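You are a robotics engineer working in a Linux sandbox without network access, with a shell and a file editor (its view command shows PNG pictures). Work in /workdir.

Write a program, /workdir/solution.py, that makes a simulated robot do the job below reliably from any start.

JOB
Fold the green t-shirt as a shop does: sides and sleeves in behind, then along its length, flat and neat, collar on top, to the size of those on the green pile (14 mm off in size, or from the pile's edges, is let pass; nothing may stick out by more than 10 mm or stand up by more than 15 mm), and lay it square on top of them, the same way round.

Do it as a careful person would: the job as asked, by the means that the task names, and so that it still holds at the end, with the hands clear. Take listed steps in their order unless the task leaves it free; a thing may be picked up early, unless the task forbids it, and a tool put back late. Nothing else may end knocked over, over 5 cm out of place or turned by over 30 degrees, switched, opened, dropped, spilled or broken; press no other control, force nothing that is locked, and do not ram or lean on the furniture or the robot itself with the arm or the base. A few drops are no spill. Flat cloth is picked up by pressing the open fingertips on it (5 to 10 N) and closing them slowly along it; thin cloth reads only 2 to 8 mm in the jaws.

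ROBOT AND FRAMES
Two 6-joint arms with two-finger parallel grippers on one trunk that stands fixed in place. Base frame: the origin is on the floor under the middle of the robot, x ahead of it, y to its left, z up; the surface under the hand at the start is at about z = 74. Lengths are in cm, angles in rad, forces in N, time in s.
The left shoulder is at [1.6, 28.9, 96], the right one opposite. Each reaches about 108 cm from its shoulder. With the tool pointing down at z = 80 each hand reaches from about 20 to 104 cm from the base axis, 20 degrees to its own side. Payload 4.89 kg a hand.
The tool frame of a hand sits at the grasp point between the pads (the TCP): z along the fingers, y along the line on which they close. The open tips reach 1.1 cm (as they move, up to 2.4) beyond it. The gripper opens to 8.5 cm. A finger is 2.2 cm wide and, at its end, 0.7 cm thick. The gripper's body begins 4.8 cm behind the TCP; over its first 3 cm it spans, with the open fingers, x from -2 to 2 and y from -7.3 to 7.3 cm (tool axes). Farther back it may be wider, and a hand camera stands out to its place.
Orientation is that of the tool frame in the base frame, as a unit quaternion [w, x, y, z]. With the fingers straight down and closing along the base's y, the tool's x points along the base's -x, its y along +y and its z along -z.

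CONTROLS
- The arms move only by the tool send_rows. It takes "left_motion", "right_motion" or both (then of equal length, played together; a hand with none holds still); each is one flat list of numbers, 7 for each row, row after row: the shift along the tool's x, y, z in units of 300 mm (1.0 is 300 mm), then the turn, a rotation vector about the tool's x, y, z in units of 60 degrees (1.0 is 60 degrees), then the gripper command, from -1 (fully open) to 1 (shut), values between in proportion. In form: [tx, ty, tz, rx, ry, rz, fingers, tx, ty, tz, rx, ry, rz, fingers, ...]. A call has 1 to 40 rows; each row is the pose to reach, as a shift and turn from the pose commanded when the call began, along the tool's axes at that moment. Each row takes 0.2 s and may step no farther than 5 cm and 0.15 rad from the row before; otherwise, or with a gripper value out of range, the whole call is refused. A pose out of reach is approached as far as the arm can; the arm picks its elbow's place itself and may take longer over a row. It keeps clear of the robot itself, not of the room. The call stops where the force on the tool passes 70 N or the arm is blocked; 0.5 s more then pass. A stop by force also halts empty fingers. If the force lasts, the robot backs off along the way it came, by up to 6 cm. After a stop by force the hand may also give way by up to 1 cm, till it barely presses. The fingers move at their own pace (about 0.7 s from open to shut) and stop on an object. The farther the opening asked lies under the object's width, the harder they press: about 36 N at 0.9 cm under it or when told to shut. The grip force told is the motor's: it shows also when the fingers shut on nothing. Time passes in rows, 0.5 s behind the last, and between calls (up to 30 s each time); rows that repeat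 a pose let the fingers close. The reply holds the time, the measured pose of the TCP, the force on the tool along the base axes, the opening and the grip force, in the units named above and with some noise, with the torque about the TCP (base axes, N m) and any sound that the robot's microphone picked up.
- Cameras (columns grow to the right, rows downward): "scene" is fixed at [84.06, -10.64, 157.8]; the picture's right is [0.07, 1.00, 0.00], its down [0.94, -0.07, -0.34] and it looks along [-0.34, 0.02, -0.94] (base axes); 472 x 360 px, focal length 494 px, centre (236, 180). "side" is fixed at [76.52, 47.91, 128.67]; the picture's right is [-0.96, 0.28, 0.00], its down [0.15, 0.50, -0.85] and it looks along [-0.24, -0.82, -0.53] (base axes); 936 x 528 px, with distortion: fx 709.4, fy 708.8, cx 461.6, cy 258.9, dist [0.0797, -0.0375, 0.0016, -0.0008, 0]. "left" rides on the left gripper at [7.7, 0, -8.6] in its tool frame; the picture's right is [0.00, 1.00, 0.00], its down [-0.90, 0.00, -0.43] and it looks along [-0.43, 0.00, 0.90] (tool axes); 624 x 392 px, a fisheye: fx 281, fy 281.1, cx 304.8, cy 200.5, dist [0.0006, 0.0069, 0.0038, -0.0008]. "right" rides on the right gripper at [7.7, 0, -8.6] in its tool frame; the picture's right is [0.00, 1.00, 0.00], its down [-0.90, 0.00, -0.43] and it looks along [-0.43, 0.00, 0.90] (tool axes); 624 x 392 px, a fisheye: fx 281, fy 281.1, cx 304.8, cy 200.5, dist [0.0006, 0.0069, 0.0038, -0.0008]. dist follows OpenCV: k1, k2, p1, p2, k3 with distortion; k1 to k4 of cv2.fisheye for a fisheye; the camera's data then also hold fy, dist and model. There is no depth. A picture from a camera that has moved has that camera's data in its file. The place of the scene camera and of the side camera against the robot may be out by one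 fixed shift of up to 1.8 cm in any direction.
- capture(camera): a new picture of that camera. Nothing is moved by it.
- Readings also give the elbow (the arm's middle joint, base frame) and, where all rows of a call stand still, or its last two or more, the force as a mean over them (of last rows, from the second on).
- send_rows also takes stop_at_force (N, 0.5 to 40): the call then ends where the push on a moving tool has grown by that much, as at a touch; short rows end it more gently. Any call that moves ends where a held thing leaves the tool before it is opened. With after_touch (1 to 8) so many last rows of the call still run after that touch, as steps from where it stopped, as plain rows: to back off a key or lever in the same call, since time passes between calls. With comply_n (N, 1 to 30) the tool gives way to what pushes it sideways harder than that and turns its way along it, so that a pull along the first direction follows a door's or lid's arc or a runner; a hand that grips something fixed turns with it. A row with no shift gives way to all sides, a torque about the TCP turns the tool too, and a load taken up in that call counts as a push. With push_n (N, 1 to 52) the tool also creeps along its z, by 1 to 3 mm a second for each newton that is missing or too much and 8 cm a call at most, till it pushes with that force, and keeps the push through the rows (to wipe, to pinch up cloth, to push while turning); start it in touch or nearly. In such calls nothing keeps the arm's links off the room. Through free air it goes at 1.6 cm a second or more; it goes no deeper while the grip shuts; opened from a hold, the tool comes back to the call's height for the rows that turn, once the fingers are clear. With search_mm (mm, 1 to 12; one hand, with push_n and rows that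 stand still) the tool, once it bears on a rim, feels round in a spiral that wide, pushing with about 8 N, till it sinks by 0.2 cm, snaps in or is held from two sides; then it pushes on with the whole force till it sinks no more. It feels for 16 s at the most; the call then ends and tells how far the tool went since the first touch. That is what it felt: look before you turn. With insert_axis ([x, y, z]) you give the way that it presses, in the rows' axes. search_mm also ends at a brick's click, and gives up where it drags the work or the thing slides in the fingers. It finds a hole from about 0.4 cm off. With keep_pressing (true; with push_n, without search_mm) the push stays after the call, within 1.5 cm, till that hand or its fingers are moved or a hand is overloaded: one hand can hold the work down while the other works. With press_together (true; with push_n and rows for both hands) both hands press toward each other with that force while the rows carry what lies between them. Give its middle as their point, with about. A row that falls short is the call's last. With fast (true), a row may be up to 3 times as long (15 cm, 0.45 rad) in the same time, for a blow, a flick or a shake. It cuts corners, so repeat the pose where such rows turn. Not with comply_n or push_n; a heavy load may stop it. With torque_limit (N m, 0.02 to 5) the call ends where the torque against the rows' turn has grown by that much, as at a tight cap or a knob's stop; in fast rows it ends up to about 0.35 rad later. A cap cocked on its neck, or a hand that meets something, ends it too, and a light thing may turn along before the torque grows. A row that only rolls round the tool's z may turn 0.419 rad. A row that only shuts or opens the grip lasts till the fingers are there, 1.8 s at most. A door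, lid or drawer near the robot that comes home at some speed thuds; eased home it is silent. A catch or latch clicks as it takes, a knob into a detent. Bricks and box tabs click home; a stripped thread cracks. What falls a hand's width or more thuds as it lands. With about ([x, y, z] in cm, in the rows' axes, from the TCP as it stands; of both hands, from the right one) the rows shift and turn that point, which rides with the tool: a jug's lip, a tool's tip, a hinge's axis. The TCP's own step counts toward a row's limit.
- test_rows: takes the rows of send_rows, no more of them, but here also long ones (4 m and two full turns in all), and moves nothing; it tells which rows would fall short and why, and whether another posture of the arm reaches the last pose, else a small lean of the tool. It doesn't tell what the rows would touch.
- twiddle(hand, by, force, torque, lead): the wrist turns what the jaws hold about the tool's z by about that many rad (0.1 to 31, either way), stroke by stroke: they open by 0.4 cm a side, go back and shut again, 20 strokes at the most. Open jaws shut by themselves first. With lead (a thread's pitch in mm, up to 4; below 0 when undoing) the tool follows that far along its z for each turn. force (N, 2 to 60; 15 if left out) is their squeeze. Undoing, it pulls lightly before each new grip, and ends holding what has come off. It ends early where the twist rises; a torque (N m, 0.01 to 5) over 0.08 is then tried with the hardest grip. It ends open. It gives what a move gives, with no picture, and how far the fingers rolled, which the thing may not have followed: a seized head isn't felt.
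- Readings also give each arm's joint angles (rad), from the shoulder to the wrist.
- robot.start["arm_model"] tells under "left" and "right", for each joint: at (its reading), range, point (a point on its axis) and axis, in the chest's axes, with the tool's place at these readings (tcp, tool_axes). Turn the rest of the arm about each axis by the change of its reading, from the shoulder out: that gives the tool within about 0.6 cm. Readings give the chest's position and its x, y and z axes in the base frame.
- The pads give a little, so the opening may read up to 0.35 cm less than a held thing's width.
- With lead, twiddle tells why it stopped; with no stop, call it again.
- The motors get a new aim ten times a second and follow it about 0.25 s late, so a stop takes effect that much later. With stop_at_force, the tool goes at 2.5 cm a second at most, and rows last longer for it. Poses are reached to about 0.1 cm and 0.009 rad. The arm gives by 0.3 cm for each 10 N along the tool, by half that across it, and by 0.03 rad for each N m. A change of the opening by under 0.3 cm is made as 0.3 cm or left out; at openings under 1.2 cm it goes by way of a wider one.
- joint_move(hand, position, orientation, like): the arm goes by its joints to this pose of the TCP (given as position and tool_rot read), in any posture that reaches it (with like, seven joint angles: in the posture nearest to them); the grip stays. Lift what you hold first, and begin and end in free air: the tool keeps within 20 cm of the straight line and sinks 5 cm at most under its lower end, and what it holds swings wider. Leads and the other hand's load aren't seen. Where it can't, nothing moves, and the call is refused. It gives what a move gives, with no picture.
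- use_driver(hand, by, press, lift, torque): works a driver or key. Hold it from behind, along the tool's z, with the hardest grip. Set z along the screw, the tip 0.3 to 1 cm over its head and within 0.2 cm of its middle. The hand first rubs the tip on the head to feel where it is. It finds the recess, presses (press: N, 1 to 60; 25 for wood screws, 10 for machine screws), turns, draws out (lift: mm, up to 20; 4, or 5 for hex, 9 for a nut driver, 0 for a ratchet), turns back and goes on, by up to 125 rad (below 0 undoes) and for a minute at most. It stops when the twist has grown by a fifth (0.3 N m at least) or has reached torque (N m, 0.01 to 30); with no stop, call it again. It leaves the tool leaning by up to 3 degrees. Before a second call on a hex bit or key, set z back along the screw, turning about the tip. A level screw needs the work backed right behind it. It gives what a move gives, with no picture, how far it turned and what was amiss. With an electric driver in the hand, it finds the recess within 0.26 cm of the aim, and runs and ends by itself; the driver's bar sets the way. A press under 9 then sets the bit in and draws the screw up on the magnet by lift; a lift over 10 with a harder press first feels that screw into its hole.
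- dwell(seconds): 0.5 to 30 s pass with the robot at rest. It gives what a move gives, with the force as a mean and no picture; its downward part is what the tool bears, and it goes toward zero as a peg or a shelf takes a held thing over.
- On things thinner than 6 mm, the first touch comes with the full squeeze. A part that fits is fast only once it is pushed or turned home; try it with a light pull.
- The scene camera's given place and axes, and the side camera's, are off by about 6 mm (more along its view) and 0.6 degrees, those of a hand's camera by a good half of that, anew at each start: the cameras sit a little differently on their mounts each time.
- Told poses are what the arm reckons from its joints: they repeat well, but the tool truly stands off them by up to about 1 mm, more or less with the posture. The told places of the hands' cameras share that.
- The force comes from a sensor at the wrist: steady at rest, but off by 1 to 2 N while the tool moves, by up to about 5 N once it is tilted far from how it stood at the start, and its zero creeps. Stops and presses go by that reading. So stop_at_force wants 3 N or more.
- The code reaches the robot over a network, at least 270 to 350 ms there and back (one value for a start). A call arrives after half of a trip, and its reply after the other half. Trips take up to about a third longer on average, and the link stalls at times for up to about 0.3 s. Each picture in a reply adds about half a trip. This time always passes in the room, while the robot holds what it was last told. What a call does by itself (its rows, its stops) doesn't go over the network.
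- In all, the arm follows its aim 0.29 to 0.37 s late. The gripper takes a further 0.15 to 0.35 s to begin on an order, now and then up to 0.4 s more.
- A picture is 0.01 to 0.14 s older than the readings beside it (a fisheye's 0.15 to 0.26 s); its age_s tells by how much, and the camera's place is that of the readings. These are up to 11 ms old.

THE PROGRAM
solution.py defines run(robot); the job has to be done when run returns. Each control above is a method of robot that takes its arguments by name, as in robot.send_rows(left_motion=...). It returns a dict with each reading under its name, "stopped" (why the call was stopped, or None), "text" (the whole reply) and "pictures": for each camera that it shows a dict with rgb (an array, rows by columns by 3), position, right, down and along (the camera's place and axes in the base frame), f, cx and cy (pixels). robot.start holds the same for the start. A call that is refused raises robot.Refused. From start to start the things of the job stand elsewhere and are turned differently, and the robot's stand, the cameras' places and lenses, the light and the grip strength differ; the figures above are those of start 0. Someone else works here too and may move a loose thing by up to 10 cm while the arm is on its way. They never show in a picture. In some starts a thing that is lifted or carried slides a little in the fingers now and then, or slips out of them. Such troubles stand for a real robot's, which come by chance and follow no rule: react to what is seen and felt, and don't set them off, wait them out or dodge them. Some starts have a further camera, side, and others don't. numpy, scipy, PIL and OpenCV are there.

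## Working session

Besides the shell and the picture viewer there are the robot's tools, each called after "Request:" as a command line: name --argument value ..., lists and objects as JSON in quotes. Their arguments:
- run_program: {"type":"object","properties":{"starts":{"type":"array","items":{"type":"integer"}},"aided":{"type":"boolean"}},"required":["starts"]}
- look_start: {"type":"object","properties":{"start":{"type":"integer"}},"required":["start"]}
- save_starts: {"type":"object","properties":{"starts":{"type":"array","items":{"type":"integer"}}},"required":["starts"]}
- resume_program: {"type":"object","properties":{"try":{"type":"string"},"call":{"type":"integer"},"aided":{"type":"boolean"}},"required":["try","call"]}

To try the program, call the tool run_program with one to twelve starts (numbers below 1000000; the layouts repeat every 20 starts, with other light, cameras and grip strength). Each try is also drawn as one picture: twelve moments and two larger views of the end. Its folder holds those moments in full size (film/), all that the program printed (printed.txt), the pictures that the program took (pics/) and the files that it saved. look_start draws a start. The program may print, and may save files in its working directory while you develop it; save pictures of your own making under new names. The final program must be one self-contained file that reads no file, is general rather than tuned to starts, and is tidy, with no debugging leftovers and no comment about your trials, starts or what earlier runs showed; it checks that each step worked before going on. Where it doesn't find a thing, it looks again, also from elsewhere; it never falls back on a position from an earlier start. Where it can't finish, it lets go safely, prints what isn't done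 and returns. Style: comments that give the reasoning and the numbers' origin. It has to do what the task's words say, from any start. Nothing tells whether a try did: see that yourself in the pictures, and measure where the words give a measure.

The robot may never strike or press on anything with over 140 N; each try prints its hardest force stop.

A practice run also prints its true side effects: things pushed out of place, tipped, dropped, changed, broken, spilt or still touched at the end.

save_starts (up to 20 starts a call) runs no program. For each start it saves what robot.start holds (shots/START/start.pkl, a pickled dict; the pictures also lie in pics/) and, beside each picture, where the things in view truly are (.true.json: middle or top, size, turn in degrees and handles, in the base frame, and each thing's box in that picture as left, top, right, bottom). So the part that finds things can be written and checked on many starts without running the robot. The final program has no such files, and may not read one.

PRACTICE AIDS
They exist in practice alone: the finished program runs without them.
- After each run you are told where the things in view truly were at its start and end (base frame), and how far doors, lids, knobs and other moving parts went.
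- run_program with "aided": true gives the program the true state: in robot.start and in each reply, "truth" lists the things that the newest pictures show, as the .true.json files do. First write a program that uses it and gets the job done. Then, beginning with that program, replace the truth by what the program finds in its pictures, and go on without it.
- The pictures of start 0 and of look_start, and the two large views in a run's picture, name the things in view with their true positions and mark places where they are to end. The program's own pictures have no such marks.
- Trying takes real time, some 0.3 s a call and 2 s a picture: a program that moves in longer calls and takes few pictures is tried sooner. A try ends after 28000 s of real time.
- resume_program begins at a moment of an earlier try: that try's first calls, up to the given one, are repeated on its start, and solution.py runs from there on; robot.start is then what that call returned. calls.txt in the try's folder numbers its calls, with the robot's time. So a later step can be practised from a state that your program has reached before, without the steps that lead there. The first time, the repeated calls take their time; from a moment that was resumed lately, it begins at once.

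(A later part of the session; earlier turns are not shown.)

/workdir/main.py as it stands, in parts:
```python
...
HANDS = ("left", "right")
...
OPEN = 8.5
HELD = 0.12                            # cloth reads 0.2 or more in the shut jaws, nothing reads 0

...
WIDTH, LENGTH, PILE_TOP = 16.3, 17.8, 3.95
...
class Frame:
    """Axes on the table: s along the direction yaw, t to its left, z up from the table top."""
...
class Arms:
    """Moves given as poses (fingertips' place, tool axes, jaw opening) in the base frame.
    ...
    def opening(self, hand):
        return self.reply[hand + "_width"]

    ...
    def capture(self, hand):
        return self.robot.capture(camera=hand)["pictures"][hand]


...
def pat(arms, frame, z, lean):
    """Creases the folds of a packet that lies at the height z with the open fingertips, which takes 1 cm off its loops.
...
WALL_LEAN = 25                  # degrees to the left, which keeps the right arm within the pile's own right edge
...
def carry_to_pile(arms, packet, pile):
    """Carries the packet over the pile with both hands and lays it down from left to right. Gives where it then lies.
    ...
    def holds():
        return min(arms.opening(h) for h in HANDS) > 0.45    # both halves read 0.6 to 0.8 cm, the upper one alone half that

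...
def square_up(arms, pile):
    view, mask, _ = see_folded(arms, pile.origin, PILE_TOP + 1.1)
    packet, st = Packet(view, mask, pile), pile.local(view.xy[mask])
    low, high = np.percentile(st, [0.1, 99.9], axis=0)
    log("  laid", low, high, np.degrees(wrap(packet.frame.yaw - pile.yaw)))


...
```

Request:
run_program --starts '[40,43,47,52,74,42,44,48,45]' --aided true

```text
start 40: the program ran to its end; ended at 344 s after 168 calls; force stops 0; side effects: none; picture: runs/059_start40/film.png
truly, at the start (base frame, cm): green t-shirt middle [75.6, -7.5, 74.2], its own corners (two of the hem, then the upper outer ends) [[56.2, 4.4, 74.2], [58.6, -22.4, 74.4], [86.1, -27.5, 74.3], [82.5, 14.1, 74.3]], the middle of its top edge [91.6, -6.1, 74.2], 100% lying open; folded green t-shirt middle [72.5, -46.5, 77.0], turned -114.0 degrees; folded green t-shirt middle [72.2, -46.4, 75.0], turned -117.0 degrees; duster middle [71.2, 28.1, 75.8], its own corners [[68.7, 39.2, 74.5], [70.5, 29.6, 74.1], [80.1, 19.6, 74.8], [65.1, 30.9, 74.3]], 25% lying open
truly, at the end (base frame, cm): green t-shirt middle [65.0, -2.1, 75.3], its own corners (two of the hem, then the upper outer ends) [[72.7, -1.6, 75.0], [70.9, -6.1, 75.3], [67.7, 0.5, 75.3], [67.8, -5.2, 75.2]], the middle of its top edge [73.2, -3.8, 74.4], 26% lying open; duster middle [71.2, 28.1, 75.8], its own corners [[68.7, 39.2, 74.5], [70.5, 29.6, 74.1], [80.1, 19.6, 74.8], [65.1, 30.9, 74.3]], 25% lying open; folded green t-shirt middle [72.5, -46.5, 77.0], turned -114.0 degrees; folded green t-shirt middle [72.2, -46.4, 75.0], turned -117.0 degrees
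  camera [0.42, -0.04, -0.08] [0.15, 0.04, -0.03] 1821 0.19
  shirt (57.47, -9.05, 5.0 deg) 0 0.98 35.37
  shirt (72.11, -0.94, -179.6 deg) 0 0.97 35.06
  shirt (72.34, -1.42, -179.9 deg) 1 0.96 35.38
  shirt (72.69, -0.88, -179.2 deg) 2 0.96 35.29
  strip -0.11 [7.85, 7.98, 7.73, 7.61] [7.78, 8.02, 7.9, 7.9]
    top 3.35  packet (65.06, -0.92, 0.9 deg) 15.12 17.59 0.32
    top 2.55  packet (65.00, -0.91, 0.6 deg) 15.52 17.92 0.19
    top 2.55  pile (72.61, -46.41, -24.4 deg) 0.14
  carry 45 3
  held 0.4 0.59
Broke off carry to pile: the lower half is not in the jaws
    top 3.05  packet (65.35, -0.95, -2.6 deg) 14.37 17.72 0.35
    top 3.05  pile (72.64, -46.41, -24.3 deg) 0.14
  carry 45 3
  held 0.43 0.59
Broke off carry to pile: the lower half is not in the jaws
    top 3.95  packet (65.70, -0.79, -6.3 deg) 13.31 17.64 0.09
    top 3.95  pile (72.64, -46.40, -24.3 deg) 0.13
  carry 45 3
  held 0.59 0.59
Putting the shirt down again: it has slipped
    top 3.35  packet (65.42, -2.00, -8.5 deg) 14.76 17.37 0.07
    top 3.35  pile (72.62, -46.41, -24.3 deg) 0.14
  carry 45 3
  held 0.43 0.65
Broke off carry to pile: the lower half is not in the jaws
    top 3.35  packet (65.69, -2.20, -12.1 deg) 14.09 17.54 0.08
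    top 3.35  pile (72.59, -46.40, -24.4 deg) 0.14
The shirt is not folded and on the pile: carry to pile did not work in 4 goes

start 43: the program ran to its end; ended at 294 s after 140 calls; force stops 0; side effects: none; picture: runs/059_start43/film.png
truly, at the start (base frame, cm): green t-shirt middle [67.7, 3.4, 74.2], its own corners (two of the hem, then the upper outer ends) [[49.3, 16.6, 74.2], [49.6, -10.3, 74.4], [76.7, -17.4, 74.3], [76.2, 24.4, 74.3]], the middle of its top edge [83.7, 3.6, 74.2], 100% lying open; duster middle [61.2, 38.0, 75.8], its own corners [[58.7, 49.2, 74.5], [60.5, 39.5, 74.1], [70.2, 29.5, 74.8], [55.1, 40.9, 74.3]], 25% lying open; folded green t-shirt middle [45.8, -27.3, 77.0], turned -73.0 degrees; folded green t-shirt middle [45.4, -26.5, 75.0], turned -75.0 degrees
truly, at the end (base frame, cm): green t-shirt middle [45.0, -27.7, 79.0], its own corners (two of the hem, then the upper outer ends) [[51.3, -22.9, 79.0], [52.7, -29.1, 79.0], [45.2, -23.1, 79.4], [48.9, -30.7, 78.9]], the middle of its top edge [53.3, -24.5, 78.2], 29% lying open; folded green t-shirt middle [45.8, -27.3, 77.0], turned -73.0 degrees; folded green t-shirt middle [45.4, -26.5, 75.0], turned -75.0 degrees; duster middle [61.2, 38.0, 75.8], its own corners [[58.7, 49.2, 74.5], [60.5, 39.5, 74.1], [70.2, 29.5, 74.8], [55.1, 40.9, 74.3]], 25% lying open
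  camera [-0.35, 0.02, 0.02] [0.15, -0.29, 0.05] 2031 0.21
  shirt (49.32, 2.93, 0.8 deg) 0 0.98 35.25
  shirt (72.14, 8.08, 179.9 deg) 0 0.97 35.13
  shirt (72.25, 7.37, 178.9 deg) 1 0.97 35.36
  shirt (72.60, 7.53, 179.0 deg) 2 0.95 35.43
  strip 0.0 [7.55, 7.82, 7.84, 7.6] [7.7, 7.81, 7.67, 7.65]
    top 4.25  packet (64.87, 7.64, -0.8 deg) 15.06 17.33 -0.08
    top 2.55  packet (64.90, 7.82, 1.1 deg) 15.65 18.06 0.35
    top 2.55  pile (45.73, -27.30, 17.4 deg) 0.13
  carry 0 0
  held 0.64 0.76
  held 0.6 0.69
    top 7.05  laid [-9.04, -8.08] [8.7, 8.02] 1.02
    top 6.45  laid [-9.17, -8.29] [8.68, 8.02] 1.83

start 47: the program ran to its end; ended at 345 s after 165 calls; force stops 0; side effects: none; picture: runs/059_start47/film.png
truly, at the start (base frame, cm): green t-shirt middle [69.1, 1.4, 74.2], its own corners (two of the hem, then the upper outer ends) [[52.8, 17.2, 74.2], [49.3, -9.5, 74.4], [75.0, -20.4, 74.3], [80.5, 21.0, 74.3]], the middle of its top edge [85.0, -0.7, 74.2], 100% lying open; duster middle [61.2, 38.0, 75.8], its own corners [[58.7, 49.2, 74.5], [60.5, 39.5, 74.1], [70.2, 29.5, 74.8], [55.1, 40.9, 74.3]], 25% lying open; folded green t-shirt middle [64.3, -40.4, 77.0], turned -63.0 degrees; folded green t-shirt middle [63.7, -39.8, 75.0], turned -66.0 degrees
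truly, at the end (base frame, cm): green t-shirt middle [63.0, -1.5, 75.2], its own corners (two of the hem, then the upper outer ends) [[70.8, 0.6, 75.0], [70.3, -4.6, 75.1], [64.7, 2.5, 75.3], [66.0, -4.4, 74.9]], the middle of its top edge [71.7, -1.5, 75.1], 27% lying open; duster middle [61.2, 38.0, 75.8], its own corners [[58.7, 49.2, 74.5], [60.5, 39.5, 74.1], [70.2, 29.5, 74.8], [55.1, 40.9, 74.3]], 25% lying open; folded green t-shirt middle [64.3, -40.4, 77.0], turned -63.0 degrees; folded green t-shirt middle [63.7, -39.8, 75.0], turned -66.0 degrees
  camera [0.04, 0.47, 0.1] [0.33, -0.14, 0.07] 2067 0.2
  shirt (50.94, 3.74, -7.3 deg) 0 0.98 35.44
  shirt (72.00, -0.05, -179.4 deg) 0 0.97 35.18
  shirt (72.20, -0.76, 179.7 deg) 1 0.96 35.38
  shirt (72.66, -0.35, 179.9 deg) 2 0.95 35.38
  strip -0.17 [7.64, 7.66, 7.56, 7.45] [7.49, 7.84, 7.82, 7.8]
    top 3.45  packet (64.78, -0.43, 0.7 deg) 14.96 17.49 0.39
    top 2.65  packet (64.67, -0.34, 1.1 deg) 15.63 17.92 0.36
    top 2.65  pile (64.22, -40.30, 26.9 deg) 0.13
  carry 0 0
  held 0.6 0.48
Putting the shirt down again: it has slipped
    top 3.15  packet (64.92, -1.02, 2.3 deg) 14.9 17.82 0.55
    top 3.15  pile (64.26, -40.31, 26.9 deg) 0.13
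  carry 0 0
  held 0.6 0.67
Putting the shirt down again: it has slipped
Broke off carry to pile: the arms would meet
    top 3.15  packet (63.68, -1.42, -0.3 deg) 15.8 17.77 0.15
    top 3.15  pile (64.26, -40.31, 27.0 deg) 0.13
  carry 0 0
  held 0.43 0.65
Broke off carry to pile: the lower half is not in the jaws
    top 3.25  packet (63.71, -1.52, 1.1 deg) 14.7 17.84 0.36
    top 3.25  pile (64.24, -40.31, 26.9 deg) 0.13
  carry 0 0
Broke off carry to pile: the arms would meet
    top 3.25  packet (63.67, -1.55, 1.2 deg) 14.8 17.79 0.37
    top 3.25  pile (64.26, -40.32, 26.9 deg) 0.14
The shirt is not folded and on the pile: carry to pile did not work in 4 goes

start 52: the program ran to its end; ended at 280 s after 140 calls; force stops 0; side effects: none; picture: runs/059_start52/film.png
truly, at the start (base frame, cm): green t-shirt middle [63.3, -2.5, 74.2], its own corners (two of the hem, then the upper outer ends) [[45.4, 11.4, 74.2], [44.8, -15.6, 74.4], [71.5, -23.6, 74.3], [72.5, 18.2, 74.3]], the middle of its top edge [79.3, -2.9, 74.2], 100% lying open; duster middle [61.2, 38.0, 75.8], its own corners [[58.7, 49.2, 74.5], [60.5, 39.5, 74.1], [70.2, 29.5, 74.8], [55.1, 40.9, 74.3]], 25% lying open; folded green t-shirt middle [55.4, -39.1, 77.0], turned -112.0 degrees; folded green t-shirt middle [55.1, -39.1, 75.0], turned -115.0 degrees
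truly, at the end (base frame, cm): green t-shirt middle [54.8, -39.1, 79.0], its own corners (two of the hem, then the upper outer ends) [[62.9, -39.8, 79.0], [60.4, -45.2, 78.9], [57.8, -35.3, 79.5], [56.5, -43.7, 79.0]], the middle of its top edge [63.0, -42.2, 78.5], 29% lying open; folded green t-shirt middle [55.4, -39.1, 77.0], turned -112.0 degrees; folded green t-shirt middle [55.1, -39.1, 75.0], turned -115.0 degrees; duster middle [61.2, 38.0, 75.8], its own corners [[58.7, 49.2, 74.5], [60.5, 39.5, 74.1], [70.2, 29.5, 74.8], [55.1, 40.9, 74.3]], 25% lying open
  camera [-0.28, -0.44, 0.46] [0.16, 0.05, 0.26] 1965 0.22
  shirt (45.02, -2.17, -1.2 deg) 0 0.98 35.25
  shirt (72.16, -0.06, -179.7 deg) 0 0.97 35.18
  shirt (72.34, -0.69, 179.6 deg) 1 0.97 35.38
  shirt (72.71, -0.51, 179.6 deg) 2 0.95 35.26
  strip -0.25 [7.62, 7.8, 7.74, 7.3] [7.39, 7.82, 7.76, 7.83]
    top 3.45  packet (64.97, -0.50, 0.9 deg) 14.92 17.35 0.42
    top 2.55  packet (64.87, -0.43, 1.4 deg) 15.42 17.62 0.5
    top 2.55  pile (55.40, -39.01, -22.1 deg) 0.15
  carry 0 0
  held 0.64 0.7
  held 0.61 0.67
    top 7.05  laid [-8.57, -7.98] [8.78, 8.29] 2.11
    top 6.45  laid [-8.69, -8.21] [8.73, 8.09] 2.36

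start 74: the program ran to its end; ended at 394 s after 193 calls; force stops 0; side effects: none; picture: runs/059_start74/film.png
truly, at the start (base frame, cm): green t-shirt middle [68.0, 3.3, 74.2], its own corners (two of the hem, then the upper outer ends) [[49.3, 16.2, 74.2], [50.2, -10.7, 74.4], [77.4, -17.3, 74.3], [76.1, 24.4, 74.3]], the middle of its top edge [84.0, 3.8, 74.2], 100% lying open; folded green t-shirt middle [71.2, -33.3, 77.0], turned -111.0 degrees; folded green t-shirt middle [70.9, -33.3, 75.0], turned -114.0 degrees; duster middle [61.2, 38.0, 75.8], its own corners [[58.7, 49.2, 74.5], [60.5, 39.5, 74.1], [70.2, 29.5, 74.8], [55.1, 40.9, 74.3]], 25% lying open
truly, at the end (base frame, cm): green t-shirt middle [70.6, -32.8, 79.0], its own corners (two of the hem, then the upper outer ends) [[78.5, -33.2, 79.0], [75.5, -38.9, 78.9], [73.9, -29.3, 79.4], [71.9, -36.9, 78.8]], the middle of its top edge [79.3, -36.1, 78.2], 30% lying open; duster middle [61.2, 38.0, 75.8], its own corners [[58.7, 49.2, 74.5], [60.5, 39.5, 74.1], [70.2, 29.5, 74.8], [55.1, 40.9, 74.3]], 25% lying open; folded green t-shirt middle [71.2, -33.2, 77.0], turned -111.0 degrees; folded green t-shirt middle [70.9, -33.3, 75.0], turned -114.0 degrees
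  camera [-0.23, -0.03, 0.12] [0.33, -0.19, -0.3] 2050 0.21
  shirt (49.67, 2.61, 2.0 deg) 0 0.98 35.42
  shirt (72.20, 0.03, 180.0 deg) 0 0.97 35.25
  shirt (72.43, -0.63, 179.3 deg) 1 0.96 35.46
  shirt (72.68, 0.18, -179.5 deg) 2 0.96 35.35
  strip -0.17 [8.0, 7.93, 7.85, 7.52] [7.87, 7.95, 7.9, 7.86]
    top 3.65  packet (65.17, 0.00, 0.3 deg) 15.52 17.73 -0.26
    top 2.65  packet (65.14, 0.01, 0.5 deg) 16.1 18.17 -0.12
    top 2.65  pile (71.14, -33.17, -21.0 deg) 0.13
  carry 0 0
  held 0.59 0.51
Putting the shirt down again: it has slipped
    top 3.45  packet (65.25, -0.58, 2.8 deg) 15.41 17.93 0.02
    top 3.45  pile (71.15, -33.18, -21.0 deg) 0.14
  carry 0 0
  held 0.47 0.66
Putting the shirt down again: it has slipped
    top 3.45  packet (65.46, -1.26, 3.5 deg) 15.49 17.88 -0.18
    top 3.45  pile (71.15, -33.17, -21.0 deg) 0.13
  carry 0 0
  held 0.47 0.66
  held 0.43 0.66
Putting the shirt down again: it has slipped
    top 3.45  packet (65.60, -1.87, 3.5 deg) 15.45 17.94 -0.28
    top 3.45  pile (71.17, -33.19, -20.9 deg) 0.14
  carry 0 0
  held 0.59 0.62
  held 0.47 0.59
    top 7.35  laid [-8.9, -8.8] [8.83, 8.14] -1.31
    top 6.55  laid [-9.05, -8.67] [9.0, 8.42] -1.12

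start 42: the program ran to its end; ended at 286 s after 140 calls; force stops 0; side effects: none; picture: runs/059_start42/film.png
truly, at the start (base frame, cm): green t-shirt middle [67.5, 0.4, 74.2], its own corners (two of the hem, then the upper outer ends) [[47.9, 11.9, 74.2], [50.8, -14.9, 74.4], [78.4, -19.4, 74.3], [74.0, 22.1, 74.3]], the middle of its top edge [83.5, 2.1, 74.2], 100% lying open; duster middle [61.2, 38.0, 75.8], its own corners [[58.7, 49.2, 74.5], [60.5, 39.5, 74.1], [70.2, 29.5, 74.8], [55.1, 40.9, 74.3]], 25% lying open; folded green t-shirt middle [48.6, -36.2, 77.0], turned -61.0 degrees; folded green t-shirt middle [48.1, -35.8, 75.0], turned -64.0 degrees
truly, at the end (base frame, cm): green t-shirt middle [48.0, -36.5, 79.0], its own corners (two of the hem, then the upper outer ends) [[53.2, -30.4, 79.0], [55.9, -36.1, 79.0], [47.5, -31.8, 79.4], [53.3, -37.9, 79.0]], the middle of its top edge [55.8, -32.2, 78.3], 30% lying open; folded green t-shirt middle [48.6, -36.2, 77.0], turned -61.0 degrees; folded green t-shirt middle [48.1, -35.8, 75.0], turned -64.0 degrees; duster middle [61.2, 38.0, 75.8], its own corners [[58.7, 49.2, 74.5], [60.5, 39.5, 74.1], [70.2, 29.5, 74.8], [55.1, 40.9, 74.3]], 25% lying open
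  camera [-0.05, -0.23, -0.28] [0.19, -0.03, -0.18] 2032 0.21
  shirt (49.30, -1.51, 6.1 deg) 0 0.98 35.4
  shirt (71.95, 0.09, 179.7 deg) 0 0.97 35.19
  shirt (72.07, -0.62, 178.9 deg) 1 0.97 35.28
  shirt (72.52, -0.36, 178.9 deg) 2 0.96 35.33
  strip -0.22 [7.66, 7.83, 7.74, 7.53] [7.6, 7.81, 7.77, 7.98]
    top 3.45  packet (64.85, -0.25, 0.1 deg) 15.0 17.6 0.21
    top 2.65  packet (64.67, -0.13, 0.5 deg) 15.55 17.95 0.37
    top 2.65  pile (48.62, -36.09, 28.9 deg) 0.13
  carry 0 0
  held 0.68 0.71
  held 0.61 0.65
    top 7.15  laid [-8.82, -7.91] [8.71, 8.23] 0.86
    top 6.45  laid [-8.97, -7.83] [8.7, 8.35] 0.86

start 44: the program ran to its end; ended at 312 s after 157 calls; force stops 0; side effects: none; picture: runs/059_start44/film.png
truly, at the start (base frame, cm): green t-shirt middle [67.1, 0.3, 74.2], its own corners (two of the hem, then the upper outer ends) [[51.9, 17.1, 74.2], [46.7, -9.3, 74.4], [71.7, -21.9, 74.3], [79.8, 19.1, 74.3]], the middle of its top edge [82.9, -2.8, 74.2], 100% lying open; folded green t-shirt middle [57.0, -31.3, 77.0], turned -115.0 degrees; folded green t-shirt middle [56.7, -31.2, 75.0], turned -118.0 degrees; duster middle [61.2, 38.0, 75.8], its own corners [[58.7, 49.2, 74.5], [60.5, 39.5, 74.1], [70.2, 29.5, 74.8], [55.1, 40.9, 74.3]], 25% lying open
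truly, at the end (base frame, cm): green t-shirt middle [55.9, -31.9, 79.0], its own corners (two of the hem, then the upper outer ends) [[63.5, -33.1, 79.0], [59.8, -38.9, 78.9], [59.1, -28.6, 79.4], [58.0, -36.1, 78.5]], the middle of its top edge [64.2, -35.5, 78.3], 31% lying open; folded green t-shirt middle [57.0, -31.3, 77.0], turned -115.0 degrees; folded green t-shirt middle [56.7, -31.2, 75.0], turned -118.0 degrees; duster middle [61.2, 38.0, 75.8], its own corners [[58.7, 49.2, 74.5], [60.5, 39.5, 74.1], [70.2, 29.5, 74.8], [55.1, 40.9, 74.3]], 25% lying open
  camera [0.19, 0.25, -0.15] [-0.1, -0.28, 0.06] 2051 0.21
  shirt (49.25, 3.78, -11.0 deg) 0 0.98 35.38
  shirt (72.01, 1.51, 179.6 deg) 0 0.97 35.23
  shirt (72.17, 0.74, 178.5 deg) 1 0.97 35.28
  shirt (72.61, 1.03, 178.4 deg) 2 0.97 35.36
  strip -0.08 [7.81, 7.93, 8.03, 7.77] [7.57, 7.97, 7.98, 8.0]
    top 3.65  packet (64.97, 1.44, -0.3 deg) 15.59 17.5 0.57
    top 2.65  packet (64.94, 1.69, 0.0 deg) 16.0 18.05 0.51
    top 2.65  pile (57.03, -31.26, -24.9 deg) 0.13
  carry 0 0
  held 0.73 0.76
Putting the shirt down again: it has slipped
    top 3.45  packet (64.95, 1.03, 1.9 deg) 15.46 17.7 0.48
    top 3.45  pile (57.04, -31.26, -24.9 deg) 0.13
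  carry 0 0
  held 0.67 0.76
  held 0.59 0.73
    top 7.25  laid [-8.81, -9.14] [8.88, 7.65] -1.42
    top 6.55  laid [-9.0, -9.37] [8.91, 7.49] -1.84

start 48: the program ran to its end; ended at 286 s after 140 calls; force stops 0; side effects: none; picture: runs/059_start48/film.png
truly, at the start (base frame, cm): green t-shirt middle [65.2, 2.0, 74.2], its own corners (two of the hem, then the upper outer ends) [[47.4, 16.1, 74.2], [46.5, -10.8, 74.4], [73.2, -19.2, 74.3], [74.7, 22.5, 74.3]], the middle of its top edge [81.2, 1.4, 74.2], 100% lying open; folded green t-shirt middle [70.0, -33.9, 77.0], turned -58.0 degrees; duster middle [61.2, 38.0, 75.8], its own corners [[58.7, 49.2, 74.5], [60.5, 39.5, 74.1], [70.2, 29.5, 74.8], [55.1, 40.9, 74.3]], 25% lying open; folded green t-shirt middle [69.4, -33.8, 75.0], turned -61.0 degrees
truly, at the end (base frame, cm): green t-shirt middle [69.3, -33.9, 79.0], its own corners (two of the hem, then the upper outer ends) [[74.1, -27.6, 79.0], [77.3, -32.6, 79.0], [68.4, -29.5, 79.5], [74.1, -35.9, 79.0]], the middle of its top edge [76.6, -29.1, 78.6], 29% lying open; duster middle [61.2, 38.0, 75.8], its own corners [[58.7, 49.2, 74.5], [60.5, 39.5, 74.1], [70.2, 29.5, 74.8], [55.1, 40.9, 74.3]], 25% lying open; folded green t-shirt middle [70.0, -33.9, 77.0], turned -58.0 degrees; folded green t-shirt middle [69.4, -33.8, 75.0], turned -61.0 degrees
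  camera [-0.08, 0.28, -0.27] [0.17, -0.03, -0.2] 1985 0.22
  shirt (46.85, 2.59, -2.0 deg) 0 0.98 35.26
  shirt (71.96, -0.07, -179.7 deg) 0 0.97 35.19
  shirt (72.04, -0.93, 178.9 deg) 1 0.97 35.32
  shirt (72.49, -0.52, 179.3 deg) 2 0.96 35.46
  strip -0.12 [7.66, 7.77, 7.76, 7.49] [7.47, 7.86, 7.75, 7.77]
    top 3.45  packet (64.84, -0.48, -0.4 deg) 15.02 17.36 0.35
    top 2.45  packet (64.69, -0.31, -0.1 deg) 15.45 17.79 0.39
    top 2.45  pile (69.99, -33.85, 32.0 deg) 0.13
  carry 0 0
  held 0.68 0.71
  held 0.61 0.65
    top 7.05  laid [-8.61, -7.97] [8.74, 7.91] 0.7
    top 6.45  laid [-8.76, -7.5] [8.7, 8.47] 1.12

start 45: the program ran to its end; ended at 276 s after 140 calls; force stops 0; side effects: none; picture: runs/059_start45/film.png
truly, at the start (base frame, cm): green t-shirt middle [60.2, 0.4, 74.2], its own corners (two of the hem, then the upper outer ends) [[44.2, 16.4, 74.2], [40.3, -10.2, 74.4], [65.8, -21.5, 74.3], [72.0, 19.8, 74.3]], the middle of its top edge [76.2, -2.0, 74.2], 100% lying open; folded green t-shirt middle [69.6, -34.6, 77.0], turned -69.0 degrees; folded green t-shirt middle [69.2, -33.9, 75.0], turned -72.0 degrees; duster middle [61.2, 38.0, 75.8], its own corners [[58.7, 49.2, 74.5], [60.5, 39.5, 74.1], [70.2, 29.5, 74.8], [55.1, 40.9, 74.3]], 25% lying open
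truly, at the end (base frame, cm): green t-shirt middle [68.9, -35.0, 79.0], its own corners (two of the hem, then the upper outer ends) [[75.0, -29.8, 78.9], [76.8, -36.0, 79.0], [69.0, -30.2, 79.5], [73.1, -37.0, 79.1]], the middle of its top edge [76.9, -31.6, 78.5], 29% lying open; duster middle [61.2, 38.0, 75.8], its own corners [[58.7, 49.2, 74.5], [60.5, 39.5, 74.1], [70.2, 29.5, 74.8], [55.1, 40.9, 74.3]], 25% lying open; folded green t-shirt middle [69.6, -34.6, 77.0], turned -69.0 degrees; folded green t-shirt middle [69.2, -33.9, 75.0], turned -72.0 degrees
  camera [-0.09, 0.21, 0.18] [0.28, -0.0, 0.2] 2023 0.23
  shirt (42.12, 3.08, -8.3 deg) 0 0.98 35.34
  shirt (72.20, 0.23, -179.5 deg) 0 0.97 35.22
  shirt (72.33, -0.33, 179.9 deg) 1 0.97 35.25
  shirt (72.64, 0.13, -179.5 deg) 2 0.96 35.37
  strip -0.05 [7.71, 7.76, 7.81, 7.74] [7.67, 7.87, 7.82, 7.77]
    top 3.45  packet (65.05, 0.05, 1.9 deg) 15.17 17.33 0.35
    top 2.55  packet (65.04, 0.22, 1.9 deg) 15.72 17.86 0.16
    top 2.55  pile (69.56, -34.48, 20.9 deg) 0.13
  carry 0 0
  held 0.68 0.85
  held 0.61 0.75
    top 7.05  laid [-8.87, -8.14] [8.57, 8.17] 1.09
    top 6.35  laid [-9.02, -8.11] [8.54, 8.21] 1.23
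```

```bash
cd /workdir; cat dev/fin.py; python3 dev/fin.py 059 330 5; head -c 1500 runs/059_start47/calls.txt; echo; grep -n "" runs/059_start47/calls.txt | sed -n '92,112p' | cut -c1-250
```

```text
# fin.py run [px] [n]: the last n straight-down views in the true pile frame, with the pile's rectangle and +1 cm; side view too if n<0
import sys,glob,json,re; sys.path.insert(0,'.'); sys.path.insert(0,'dev')
from main import *
from lib import loadpic
px=int(sys.argv[2]) if len(sys.argv)>2 else 400; ims=[]; H=11.5
for D in sorted(glob.glob('runs/'+sys.argv[1]+'*')):
    st=int(D.split('start')[1]); A=sum((json.load(open(f))['things'] for f in glob.glob(f'shots/{st%20}/pics/*.true.json')),[])
    T=max((t for t in A if t['name'].startswith('folded')),key=lambda t:t['centre'][2]); tf=Frame(*T['centre'][:2],np.radians(T['yaw']+90))
    m=re.search(r'camera (\[.*?\]) (\[.*?\])',open(D+'/printed.txt').read()); e=np.r_[eval(m[1]),np.radians(eval(m[2]))] if m else np.zeros(6)
    c=[c for c in map(loadpic,sorted(glob.glob(D+'/pics/*right.png'))[-4:]) if c['along'][2]<-0.99][-1]; c['jaw']=8.5; c=corrected(c,e)
    g=np.linspace(H,-H,px); S,Tt=np.meshgrid(g,g,indexing='ij'); u,v,_=project(c,np.dstack([tf.world(np.dstack([S,Tt])),np.full(S.shape,TABLE+5.1)]))
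    im=cv2.remap(c['rgb'],u,v,cv2.INTER_CUBIC).astype(float); im=np.clip(im*200/np.percentile(im[...,1],90),0,255); im=(255*(im/255)**0.7).astype(np.uint8)
    P=lambda p:np.round((H-np.array(p)[:,::-1])*px/2/H).astype(np.int32)
    for k,col in ((0,(255,255,0)),(1,(255,0,0))): cv2.polylines(im,[P([(a*(8.9+k),b*(8.15+k)) for a,b in((1,1),(1,-1),(-1,-1),(-1,1))])],True,col)
    V=TopView([c],tf.origin,(16,16),5.1); L=tf.local(V.xy[V.patch(tf.origin)])
    txt='%d s %.1f %.1f t %.1f %.1f'%(st,L[:,0].min(),L[:,0].max(),L[:,1].max(),L[:,1].min()); print(txt)
    cv2.putText(im,txt,(3,14),0,0.5,(0,0,255),1); ims.append(im)
n=min(len(ims),int(sys.argv[3]) if len(sys.argv)>3 else 4)
while len(ims)%n: ims.append(ims[0]*0)
cv2.imwrite('dev/s.png',np.vstack([np.hstack(ims[i:i+n]) for i in range(0,len(ims),n)])[:,:,::-1])
40 s -8.3 8.0 t 7.5 -7.4
42 s -8.9 9.0 t 8.6 -7.8
43 s -9.3 8.9 t 8.2 -8.4
44 s -9.0 9.2 t 7.6 -9.4
45 s -9.1 8.7 t 8.4 -8.0
47 s -8.2 7.9 t 7.5 -7.4
48 s -8.8 8.9 t 8.6 -7.5
52 s -8.8 8.9 t 8.3 -8.2
74 s -9.2 9.3 t 8.7 -8.7
1 1.9 s send_rows
2 3.4 s send_rows
3 3.8 s capture
4 6.4 s send_rows
5 7.9 s send_rows
6 8.3 s capture
7 12.1 s send_rows
8 13.6 s send_rows
9 13.9 s capture
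10 19.6 s send_rows
11 21.1 s send_rows
12 21.5 s capture
13 25.2 s send_rows
14 26.7 s send_rows
15 27.0 s capture
16 30.4 s send_rows
17 31.9 s send_rows
18 32.2 s capture
19 32.8 s capture
20 34.7 s send_rows
21 37.2 s send_rows
22 40.3 s send_rows
23 45.4 s send_rows
24 51.5 s send_rows
25 54.4 s send_rows
26 58.5 s send_rows
27 59.9 s send_rows
28 60.3 s capture
29 64.3 s send_rows
30 65.8 s send_rows
31 66.2 s capture
32 66.7 s capture
33 68.6 s send_rows
34 71.1 s send_rows
35 74.2 s send_rows
36 79.2 s send_rows
37 82.2 s send_rows
38 86.9 s send_rows
39 89.5 s send_rows
40 91.0 s send_rows
41 91.4 s capture
42 94.5 s send_rows
43 96.0 s send_rows
44 96.3 s capture
45 96.8 s capture
46 98.8 s send_rows
47 101.3 s send_rows
48 104.4 s send_rows
49 109.3 s send_rows
50 112.1 s send_rows
51 116.8 s send_rows
52 119.3 s send_rows
53 120.8 s send_rows
54 121.2 s capture
55 124.1 s send_rows
56 127.6 s send_rows
57 129.0 s send_rows
58 129.4 s capture
59 131.3 s send_rows
60 133.8 s send_rows
61 136.9 s send_rows
62 142.8 s send_rows
63 145.7 s send_rows
64 147.6 s send_rows
65 149.1 s send_rows
66 149.5 s capture
67 151.5 s send_rows
68 153.8 s send_rows
69 155.1 s send_rows
70 157.3 s send_rows
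71 158.6 s send_rows
72 160.9 s send_rows
73 162.2 s send_rows
74 164.5 s send_rows
75 165.8 s send_rows
76 168.1 s send_ro
92:92 195.4 s send_rows
93:93 196.9 s send_rows
94:94 197.2 s capture
95:95 201.0 s send_rows
96:96 203.7 s send_rows
97:97 205.2 s send_rows
98:98 205.5 s capture
99:99 206.1 s capture
100:100 208.0 s send_rows
101:101 210.4 s send_rows
102:102 213.5 s send_rows
103:103 216.7 s send_rows
104:104 219.9 s send_rows
105:105 222.8 s send_rows
106:106 227.9 s send_rows
107:107 229.4 s send_rows
108:108 229.8 s capture
109:109 232.9 s send_rows
110:110 234.4 s send_rows
111:111 234.8 s capture
112:112 238.5 s send_rows
```

View /workdir/dev/s.png

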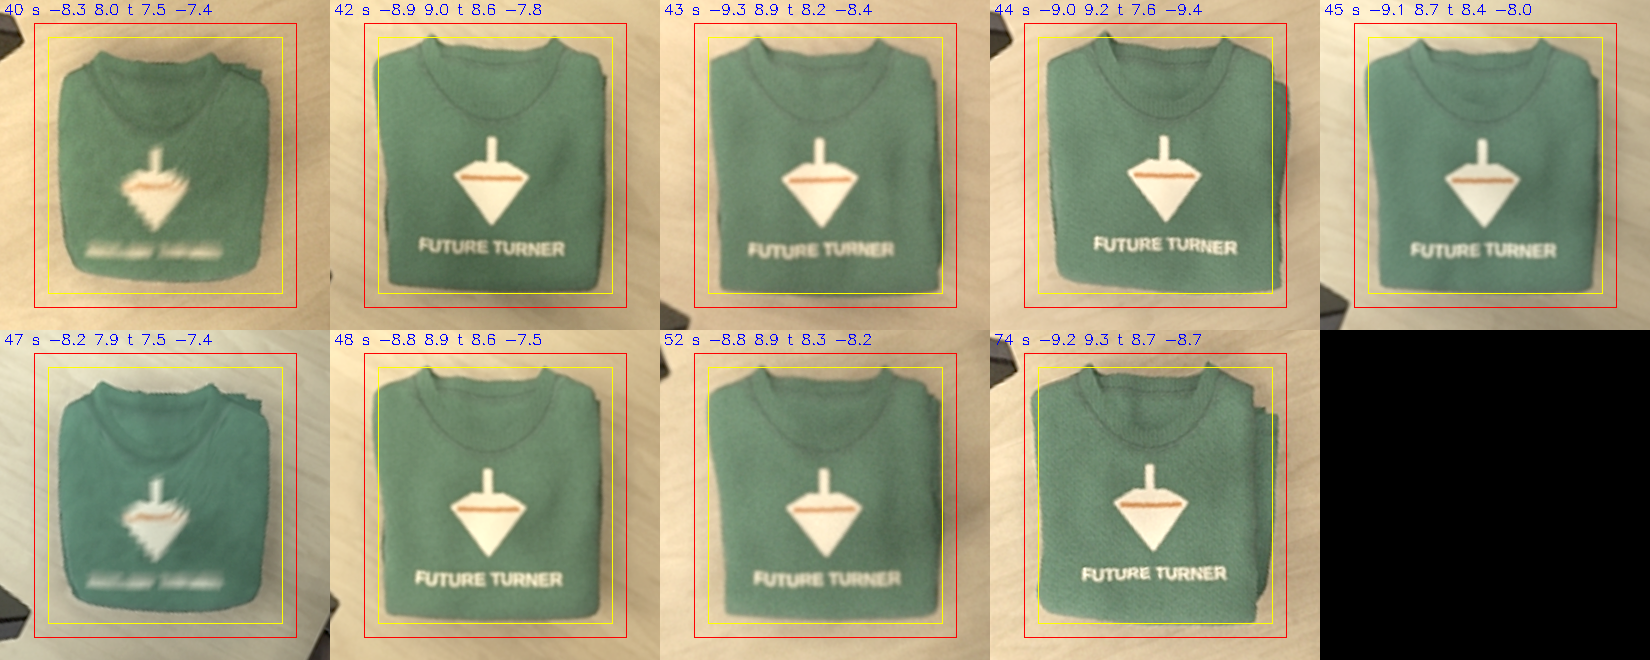

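```bash
cd /workdir; cat > dev/mkr.py <<'E'
# mkr.py rundir tail...: solution.py = main + constants of that run + tails
import sys,re
D=sys.argv[1]; T=open(f'runs/{D}/printed.txt').read()
m=re.search(r'camera (\[.*?\]) (\[.*?\])',T)
P=re.findall(r'packet \((.*?), (.*?), (.*?) deg\) (\S+) (\S+)',T.split(' pile (')[0]); Q=re.search(r'pile \((.*?), (.*?), (.*?) deg\)',T)
s=open('main.py').read()+f'''
CAM = np.r_[{m[1]}, np.radians({m[2]})]
class Known:
    def __init__(s, x, y, deg, width=0, length=0): s.frame, s.width, s.length = Frame(x, y, np.radians(deg)), width, length
    def has_moved(s, *a, **k): return False
FIRST = Known({", ".join(P[0])}); PACK = Known({", ".join(P[-1])}); PILE = Known({", ".join(Q.groups()) if Q else "0,0,0"})
'''
for t in sys.argv[2:]: s+=open(f'dev/tail_{t}.py').read()
open('solution.py','w').write(s)
E
sed -i 's/> 0.45    # both halves/> GRIPPED    # both halves/; s/^HELD = 0.12 /GRIPPED = 0.3\nHELD = 0.12 /' main.py
cat > dev/tail_c.py <<'E'

_move = Arms.move
def mv(self, *ways, **k):
    _move(self, *ways, **k)
    if SNAP and min(self.opening(h) for h in HANDS) < 1.2:
        print("   w", self.opening("left"), self.opening("right"), flush=True)
        for c in SNAP:
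            try: self.robot.capture(camera=c)
            except Exception: pass
Arms.move = mv
SNAP = ["side", "scene"]
def run(robot):
    arms = Arms(robot); arms.camera_error["right"] = CAM
    carry_to_pile(arms, PACK, PILE)
    square_up(arms, PILE.frame); pat(arms, PILE.frame, PILE_TOP, WALL_LEAN); square_up(arms, PILE.frame)
E
python3 dev/mkr.py 059_start47 truth c; ls runs/059_start47/pics | head -5; ls runs/059_start74/pics | head -5; ls runs/059_start44/pics | head -5; grep -n capture runs/059_start74/calls.txt | sed -n '17,24p';  grep -n capture runs/059_start44/calls.txt | sed -n '17,24p'
```

```text
000_left.json
000_left.png
000_right.json
000_right.png
000_scene.json
000_left.json
000_left.png
000_right.json
000_right.png
000_scene.json
000_left.json
000_left.png
000_right.json
000_right.png
000_scene.json
92:92 185.5 s capture
95:95 189.9 s capture
99:99 198.1 s capture
100:100 198.5 s capture
109:109 221.8 s capture
112:112 226.2 s capture
116:116 233.9 s capture
117:117 234.4 s capture
91:91 185.9 s capture
94:94 190.3 s capture
98:98 198.0 s capture
99:99 198.5 s capture
108:108 221.2 s capture
111:111 225.6 s capture
115:115 233.3 s capture
116:116 233.8 s capture
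```

Request:
resume_program --try "runs/059_start47" --call 94 --aided true

```text
start 47: the program ran to its end; ended at 290 s after 55 calls; force stops 0; side effects: none; picture: runs/060_start47/film.png
truly, at the start (base frame, cm): green t-shirt middle [69.1, 1.4, 74.2], its own corners (two of the hem, then the upper outer ends) [[52.8, 17.2, 74.2], [49.3, -9.5, 74.4], [75.0, -20.4, 74.3], [80.5, 21.0, 74.3]], the middle of its top edge [85.0, -0.7, 74.2], 100% lying open; duster middle [61.2, 38.0, 75.8], its own corners [[58.7, 49.2, 74.5], [60.5, 39.5, 74.1], [70.2, 29.5, 74.8], [55.1, 40.9, 74.3]], 25% lying open; folded green t-shirt middle [64.3, -40.4, 77.0], turned -63.0 degrees; folded green t-shirt middle [63.7, -39.8, 75.0], turned -66.0 degrees
truly, at the end (base frame, cm): green t-shirt middle [63.5, -40.5, 79.0], its own corners (two of the hem, then the upper outer ends) [[69.1, -34.8, 79.0], [71.6, -40.1, 78.9], [62.8, -35.4, 79.5], [67.5, -42.1, 78.9]], the middle of its top edge [71.5, -36.6, 78.5], 29% lying open; folded green t-shirt middle [64.3, -40.4, 77.0], turned -63.0 degrees; folded green t-shirt middle [63.7, -39.8, 75.0], turned -66.0 degrees; duster middle [61.2, 38.0, 75.8], its own corners [[58.7, 49.2, 74.5], [60.5, 39.5, 74.1], [70.2, 29.5, 74.8], [55.1, 40.9, 74.3]], 25% lying open
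  carry 0 0
   w 0.48 0.48
  held 0.48 0.48
   w 0.43 0.48
   w 0.43 0.48
  held 0.43 0.48
   w 0.43 0.48
   w 2.23 0.48
   w 2.23 0.43
    top 7.05  laid [-8.89, -8.11] [8.79, 8.19] 0.4
    top 6.35  laid [-8.99, -8.16] [8.74, 8.38] 0.38
```

```bash
cd /workdir; ls runs/060_start47/pics | grep png | tr '\n' ' '; cat dev/zs.py; cat dev/strip.py
```

```text
120_right.png 125_right.png 126_left.png 130_side.png 132_scene.png 134_side.png 135_scene.png 137_side.png 138_scene.png 139_right.png 141_side.png 142_scene.png 144_side.png 145_scene.png 147_side.png 148_scene.png 152_right.png 180_right.png import sys,glob; sys.path.insert(0,'dev')
from lib import *
# zs.py cols size half regex x,y,z [x,y,z ...] : upright virtual views of the last run's pictures that match (points are used in turn, the last one repeats)
import re,os
cols=int(sys.argv[1]); S=int(sys.argv[2]); half=float(sys.argv[3])
R=sorted(glob.glob('runs/'+os.environ.get('R','')+'*'))[-1]
fs=[f for f in sorted(glob.glob(R+'/pics/*.png')) if re.search(sys.argv[4],os.path.basename(f))]
pts=sys.argv[5:]; ims=[]
for i,f in enumerate(fs):
    P=np.array(list(map(float,pts[min(i,len(pts)-1)].split(','))))
    c=loadpic(f); d=P-np.array(c['position']); d/=np.linalg.norm(d)
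    up=UP if abs(d[2])<0.93 else u2(0)
    r_=np.cross(d,up); r_/=np.linalg.norm(r_); dn=np.cross(d,r_)
    g=np.linspace(-half,half,S); V,U=np.meshgrid(g,g,indexing='ij')
    uv=project(c,P+U[...,None]*r_+V[...,None]*dn).astype(np.float32)
    im=cv2.remap(c['rgb'],uv[...,0],uv[...,1],cv2.INTER_CUBIC)
    im=(255*(im/255)**0.6).astype(np.uint8); cv2.putText(im,f.split('/')[-1],(4,14),0,0.45,(255,255,0)); ims.append(im)
while len(ims)%cols: ims.append(ims[0]*0)
cv2.imwrite('dev/s.png',np.vstack([np.hstack(ims[i:i+cols]) for i in range(0,len(ims),cols)])[:,:,::-1])
# strip.py rundir cols x0 x1 y0 y1 scale [regex]: crops of a run's pictures
import sys,glob,cv2,numpy as np
D=sys.argv[1]; n=int(sys.argv[2]); x0,x1,y0,y1=map(int,sys.argv[3:7]); k=float(sys.argv[7]); pat=sys.argv[8] if len(sys.argv)>8 else '*left.png'
ims=[]
for f in sorted(glob.glob(D+'/pics/'+pat)):
    im=cv2.imread(f)[y0:y1,x0:x1][::-1,::-1].astype(float); im=np.clip(im*215/np.percentile(im[...,1],95),0,255); im=(255*(im/255)**0.7).astype(np.uint8)
    im=cv2.resize(im,None,fx=k,fy=k,interpolation=cv2.INTER_CUBIC); cv2.putText(im,f.split('/')[-1][:3],(2,12),0,0.45,(0,0,255),1); ims.append(im)
while len(ims)%n: ims.append(ims[0]*0)
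cv2.imwrite('dev/s.png',np.vstack([np.hstack(ims[i:i+n]) for i in range(0,len(ims),n)]))
```

```bash
cd /workdir; R=060 python3 dev/zs.py 4 400 14 '(side|139_right|152_right)' 64.7,-0.3,77 64.7,-0.3,82 58.8,-29.6,82 58.8,-29.6,82 63.5,-39,82 64,-40,82 64,-40,80
```

```text
(no output)
```

View /workdir/dev/s.png

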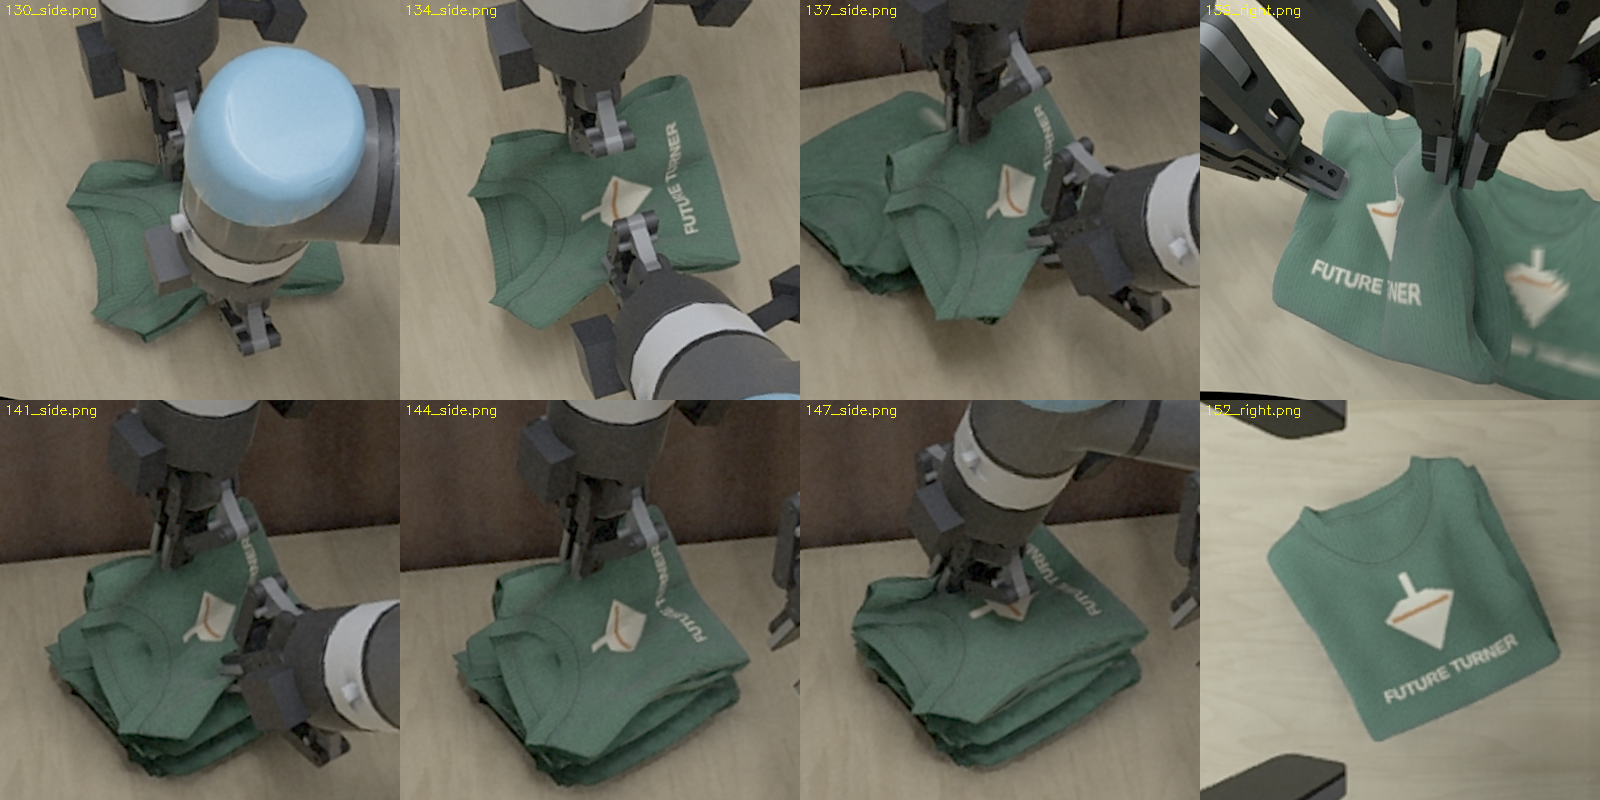

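```bash
cd /workdir; grep -n capture runs/059_start40/calls.txt | sed -n '16,20p'; python3 dev/mkr.py 059_start40 truth c; ls runs/059_start40/pics | head -8
```

```text
66:66 147.6 s capture
91:91 187.8 s capture
94:94 192.9 s capture
98:98 200.7 s capture
99:99 201.2 s capture
000_left.json
000_left.png
000_right.json
000_right.png
000_scene.json
000_scene.png
000_side.json
000_side.png
```

Request:
resume_program --try "runs/059_start40" --call 94 --aided true

```text
start 40: the program ran to its end; ended at 280 s after 55 calls; force stops 0; side effects: none; picture: runs/061_start40/film.png
truly, at the start (base frame, cm): green t-shirt middle [75.6, -7.5, 74.2], its own corners (two of the hem, then the upper outer ends) [[56.2, 4.4, 74.2], [58.6, -22.4, 74.4], [86.1, -27.5, 74.3], [82.5, 14.1, 74.3]], the middle of its top edge [91.6, -6.1, 74.2], 100% lying open; folded green t-shirt middle [72.5, -46.5, 77.0], turned -114.0 degrees; folded green t-shirt middle [72.2, -46.4, 75.0], turned -117.0 degrees; duster middle [71.2, 28.1, 75.8], its own corners [[68.7, 39.2, 74.5], [70.5, 29.6, 74.1], [80.1, 19.6, 74.8], [65.1, 30.9, 74.3]], 25% lying open
truly, at the end (base frame, cm): green t-shirt middle [71.3, -47.0, 79.0], its own corners (two of the hem, then the upper outer ends) [[79.2, -46.8, 79.0], [76.5, -52.8, 79.0], [75.0, -43.8, 79.5], [73.6, -51.5, 78.8]], the middle of its top edge [79.7, -50.2, 78.3], 29% lying open; folded green t-shirt middle [72.5, -46.4, 77.0], turned -114.0 degrees; folded green t-shirt middle [72.2, -46.4, 75.0], turned -117.0 degrees; duster middle [71.2, 28.1, 75.8], its own corners [[68.7, 39.2, 74.5], [70.5, 29.6, 74.1], [80.1, 19.6, 74.8], [65.1, 30.9, 74.3]], 25% lying open
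  carry 45 3
   w 0.43 0.65
  held 0.43 0.65
   w 0.4 0.59
   w 0.4 0.59
  held 0.4 0.59
   w 0.4 0.59
   w 2.2 0.59
   w 2.2 0.47
    top 7.05  laid [-8.94, -8.53] [8.64, 7.69] 1.61
    top 6.35  laid [-9.22, -8.76] [8.58, 7.62] 1.47
```

```bash
cd /workdir; R=061 python3 dev/zs.py 4 400 14 '(side|1[3-9]._right)' 65,-0.9,77 65,-0.9,82 78.8,-32.6,82 78.8,-32.6,82 74,-43,82 73,-45,82 72.6,-46.4,80
```

```text
(no output)
```

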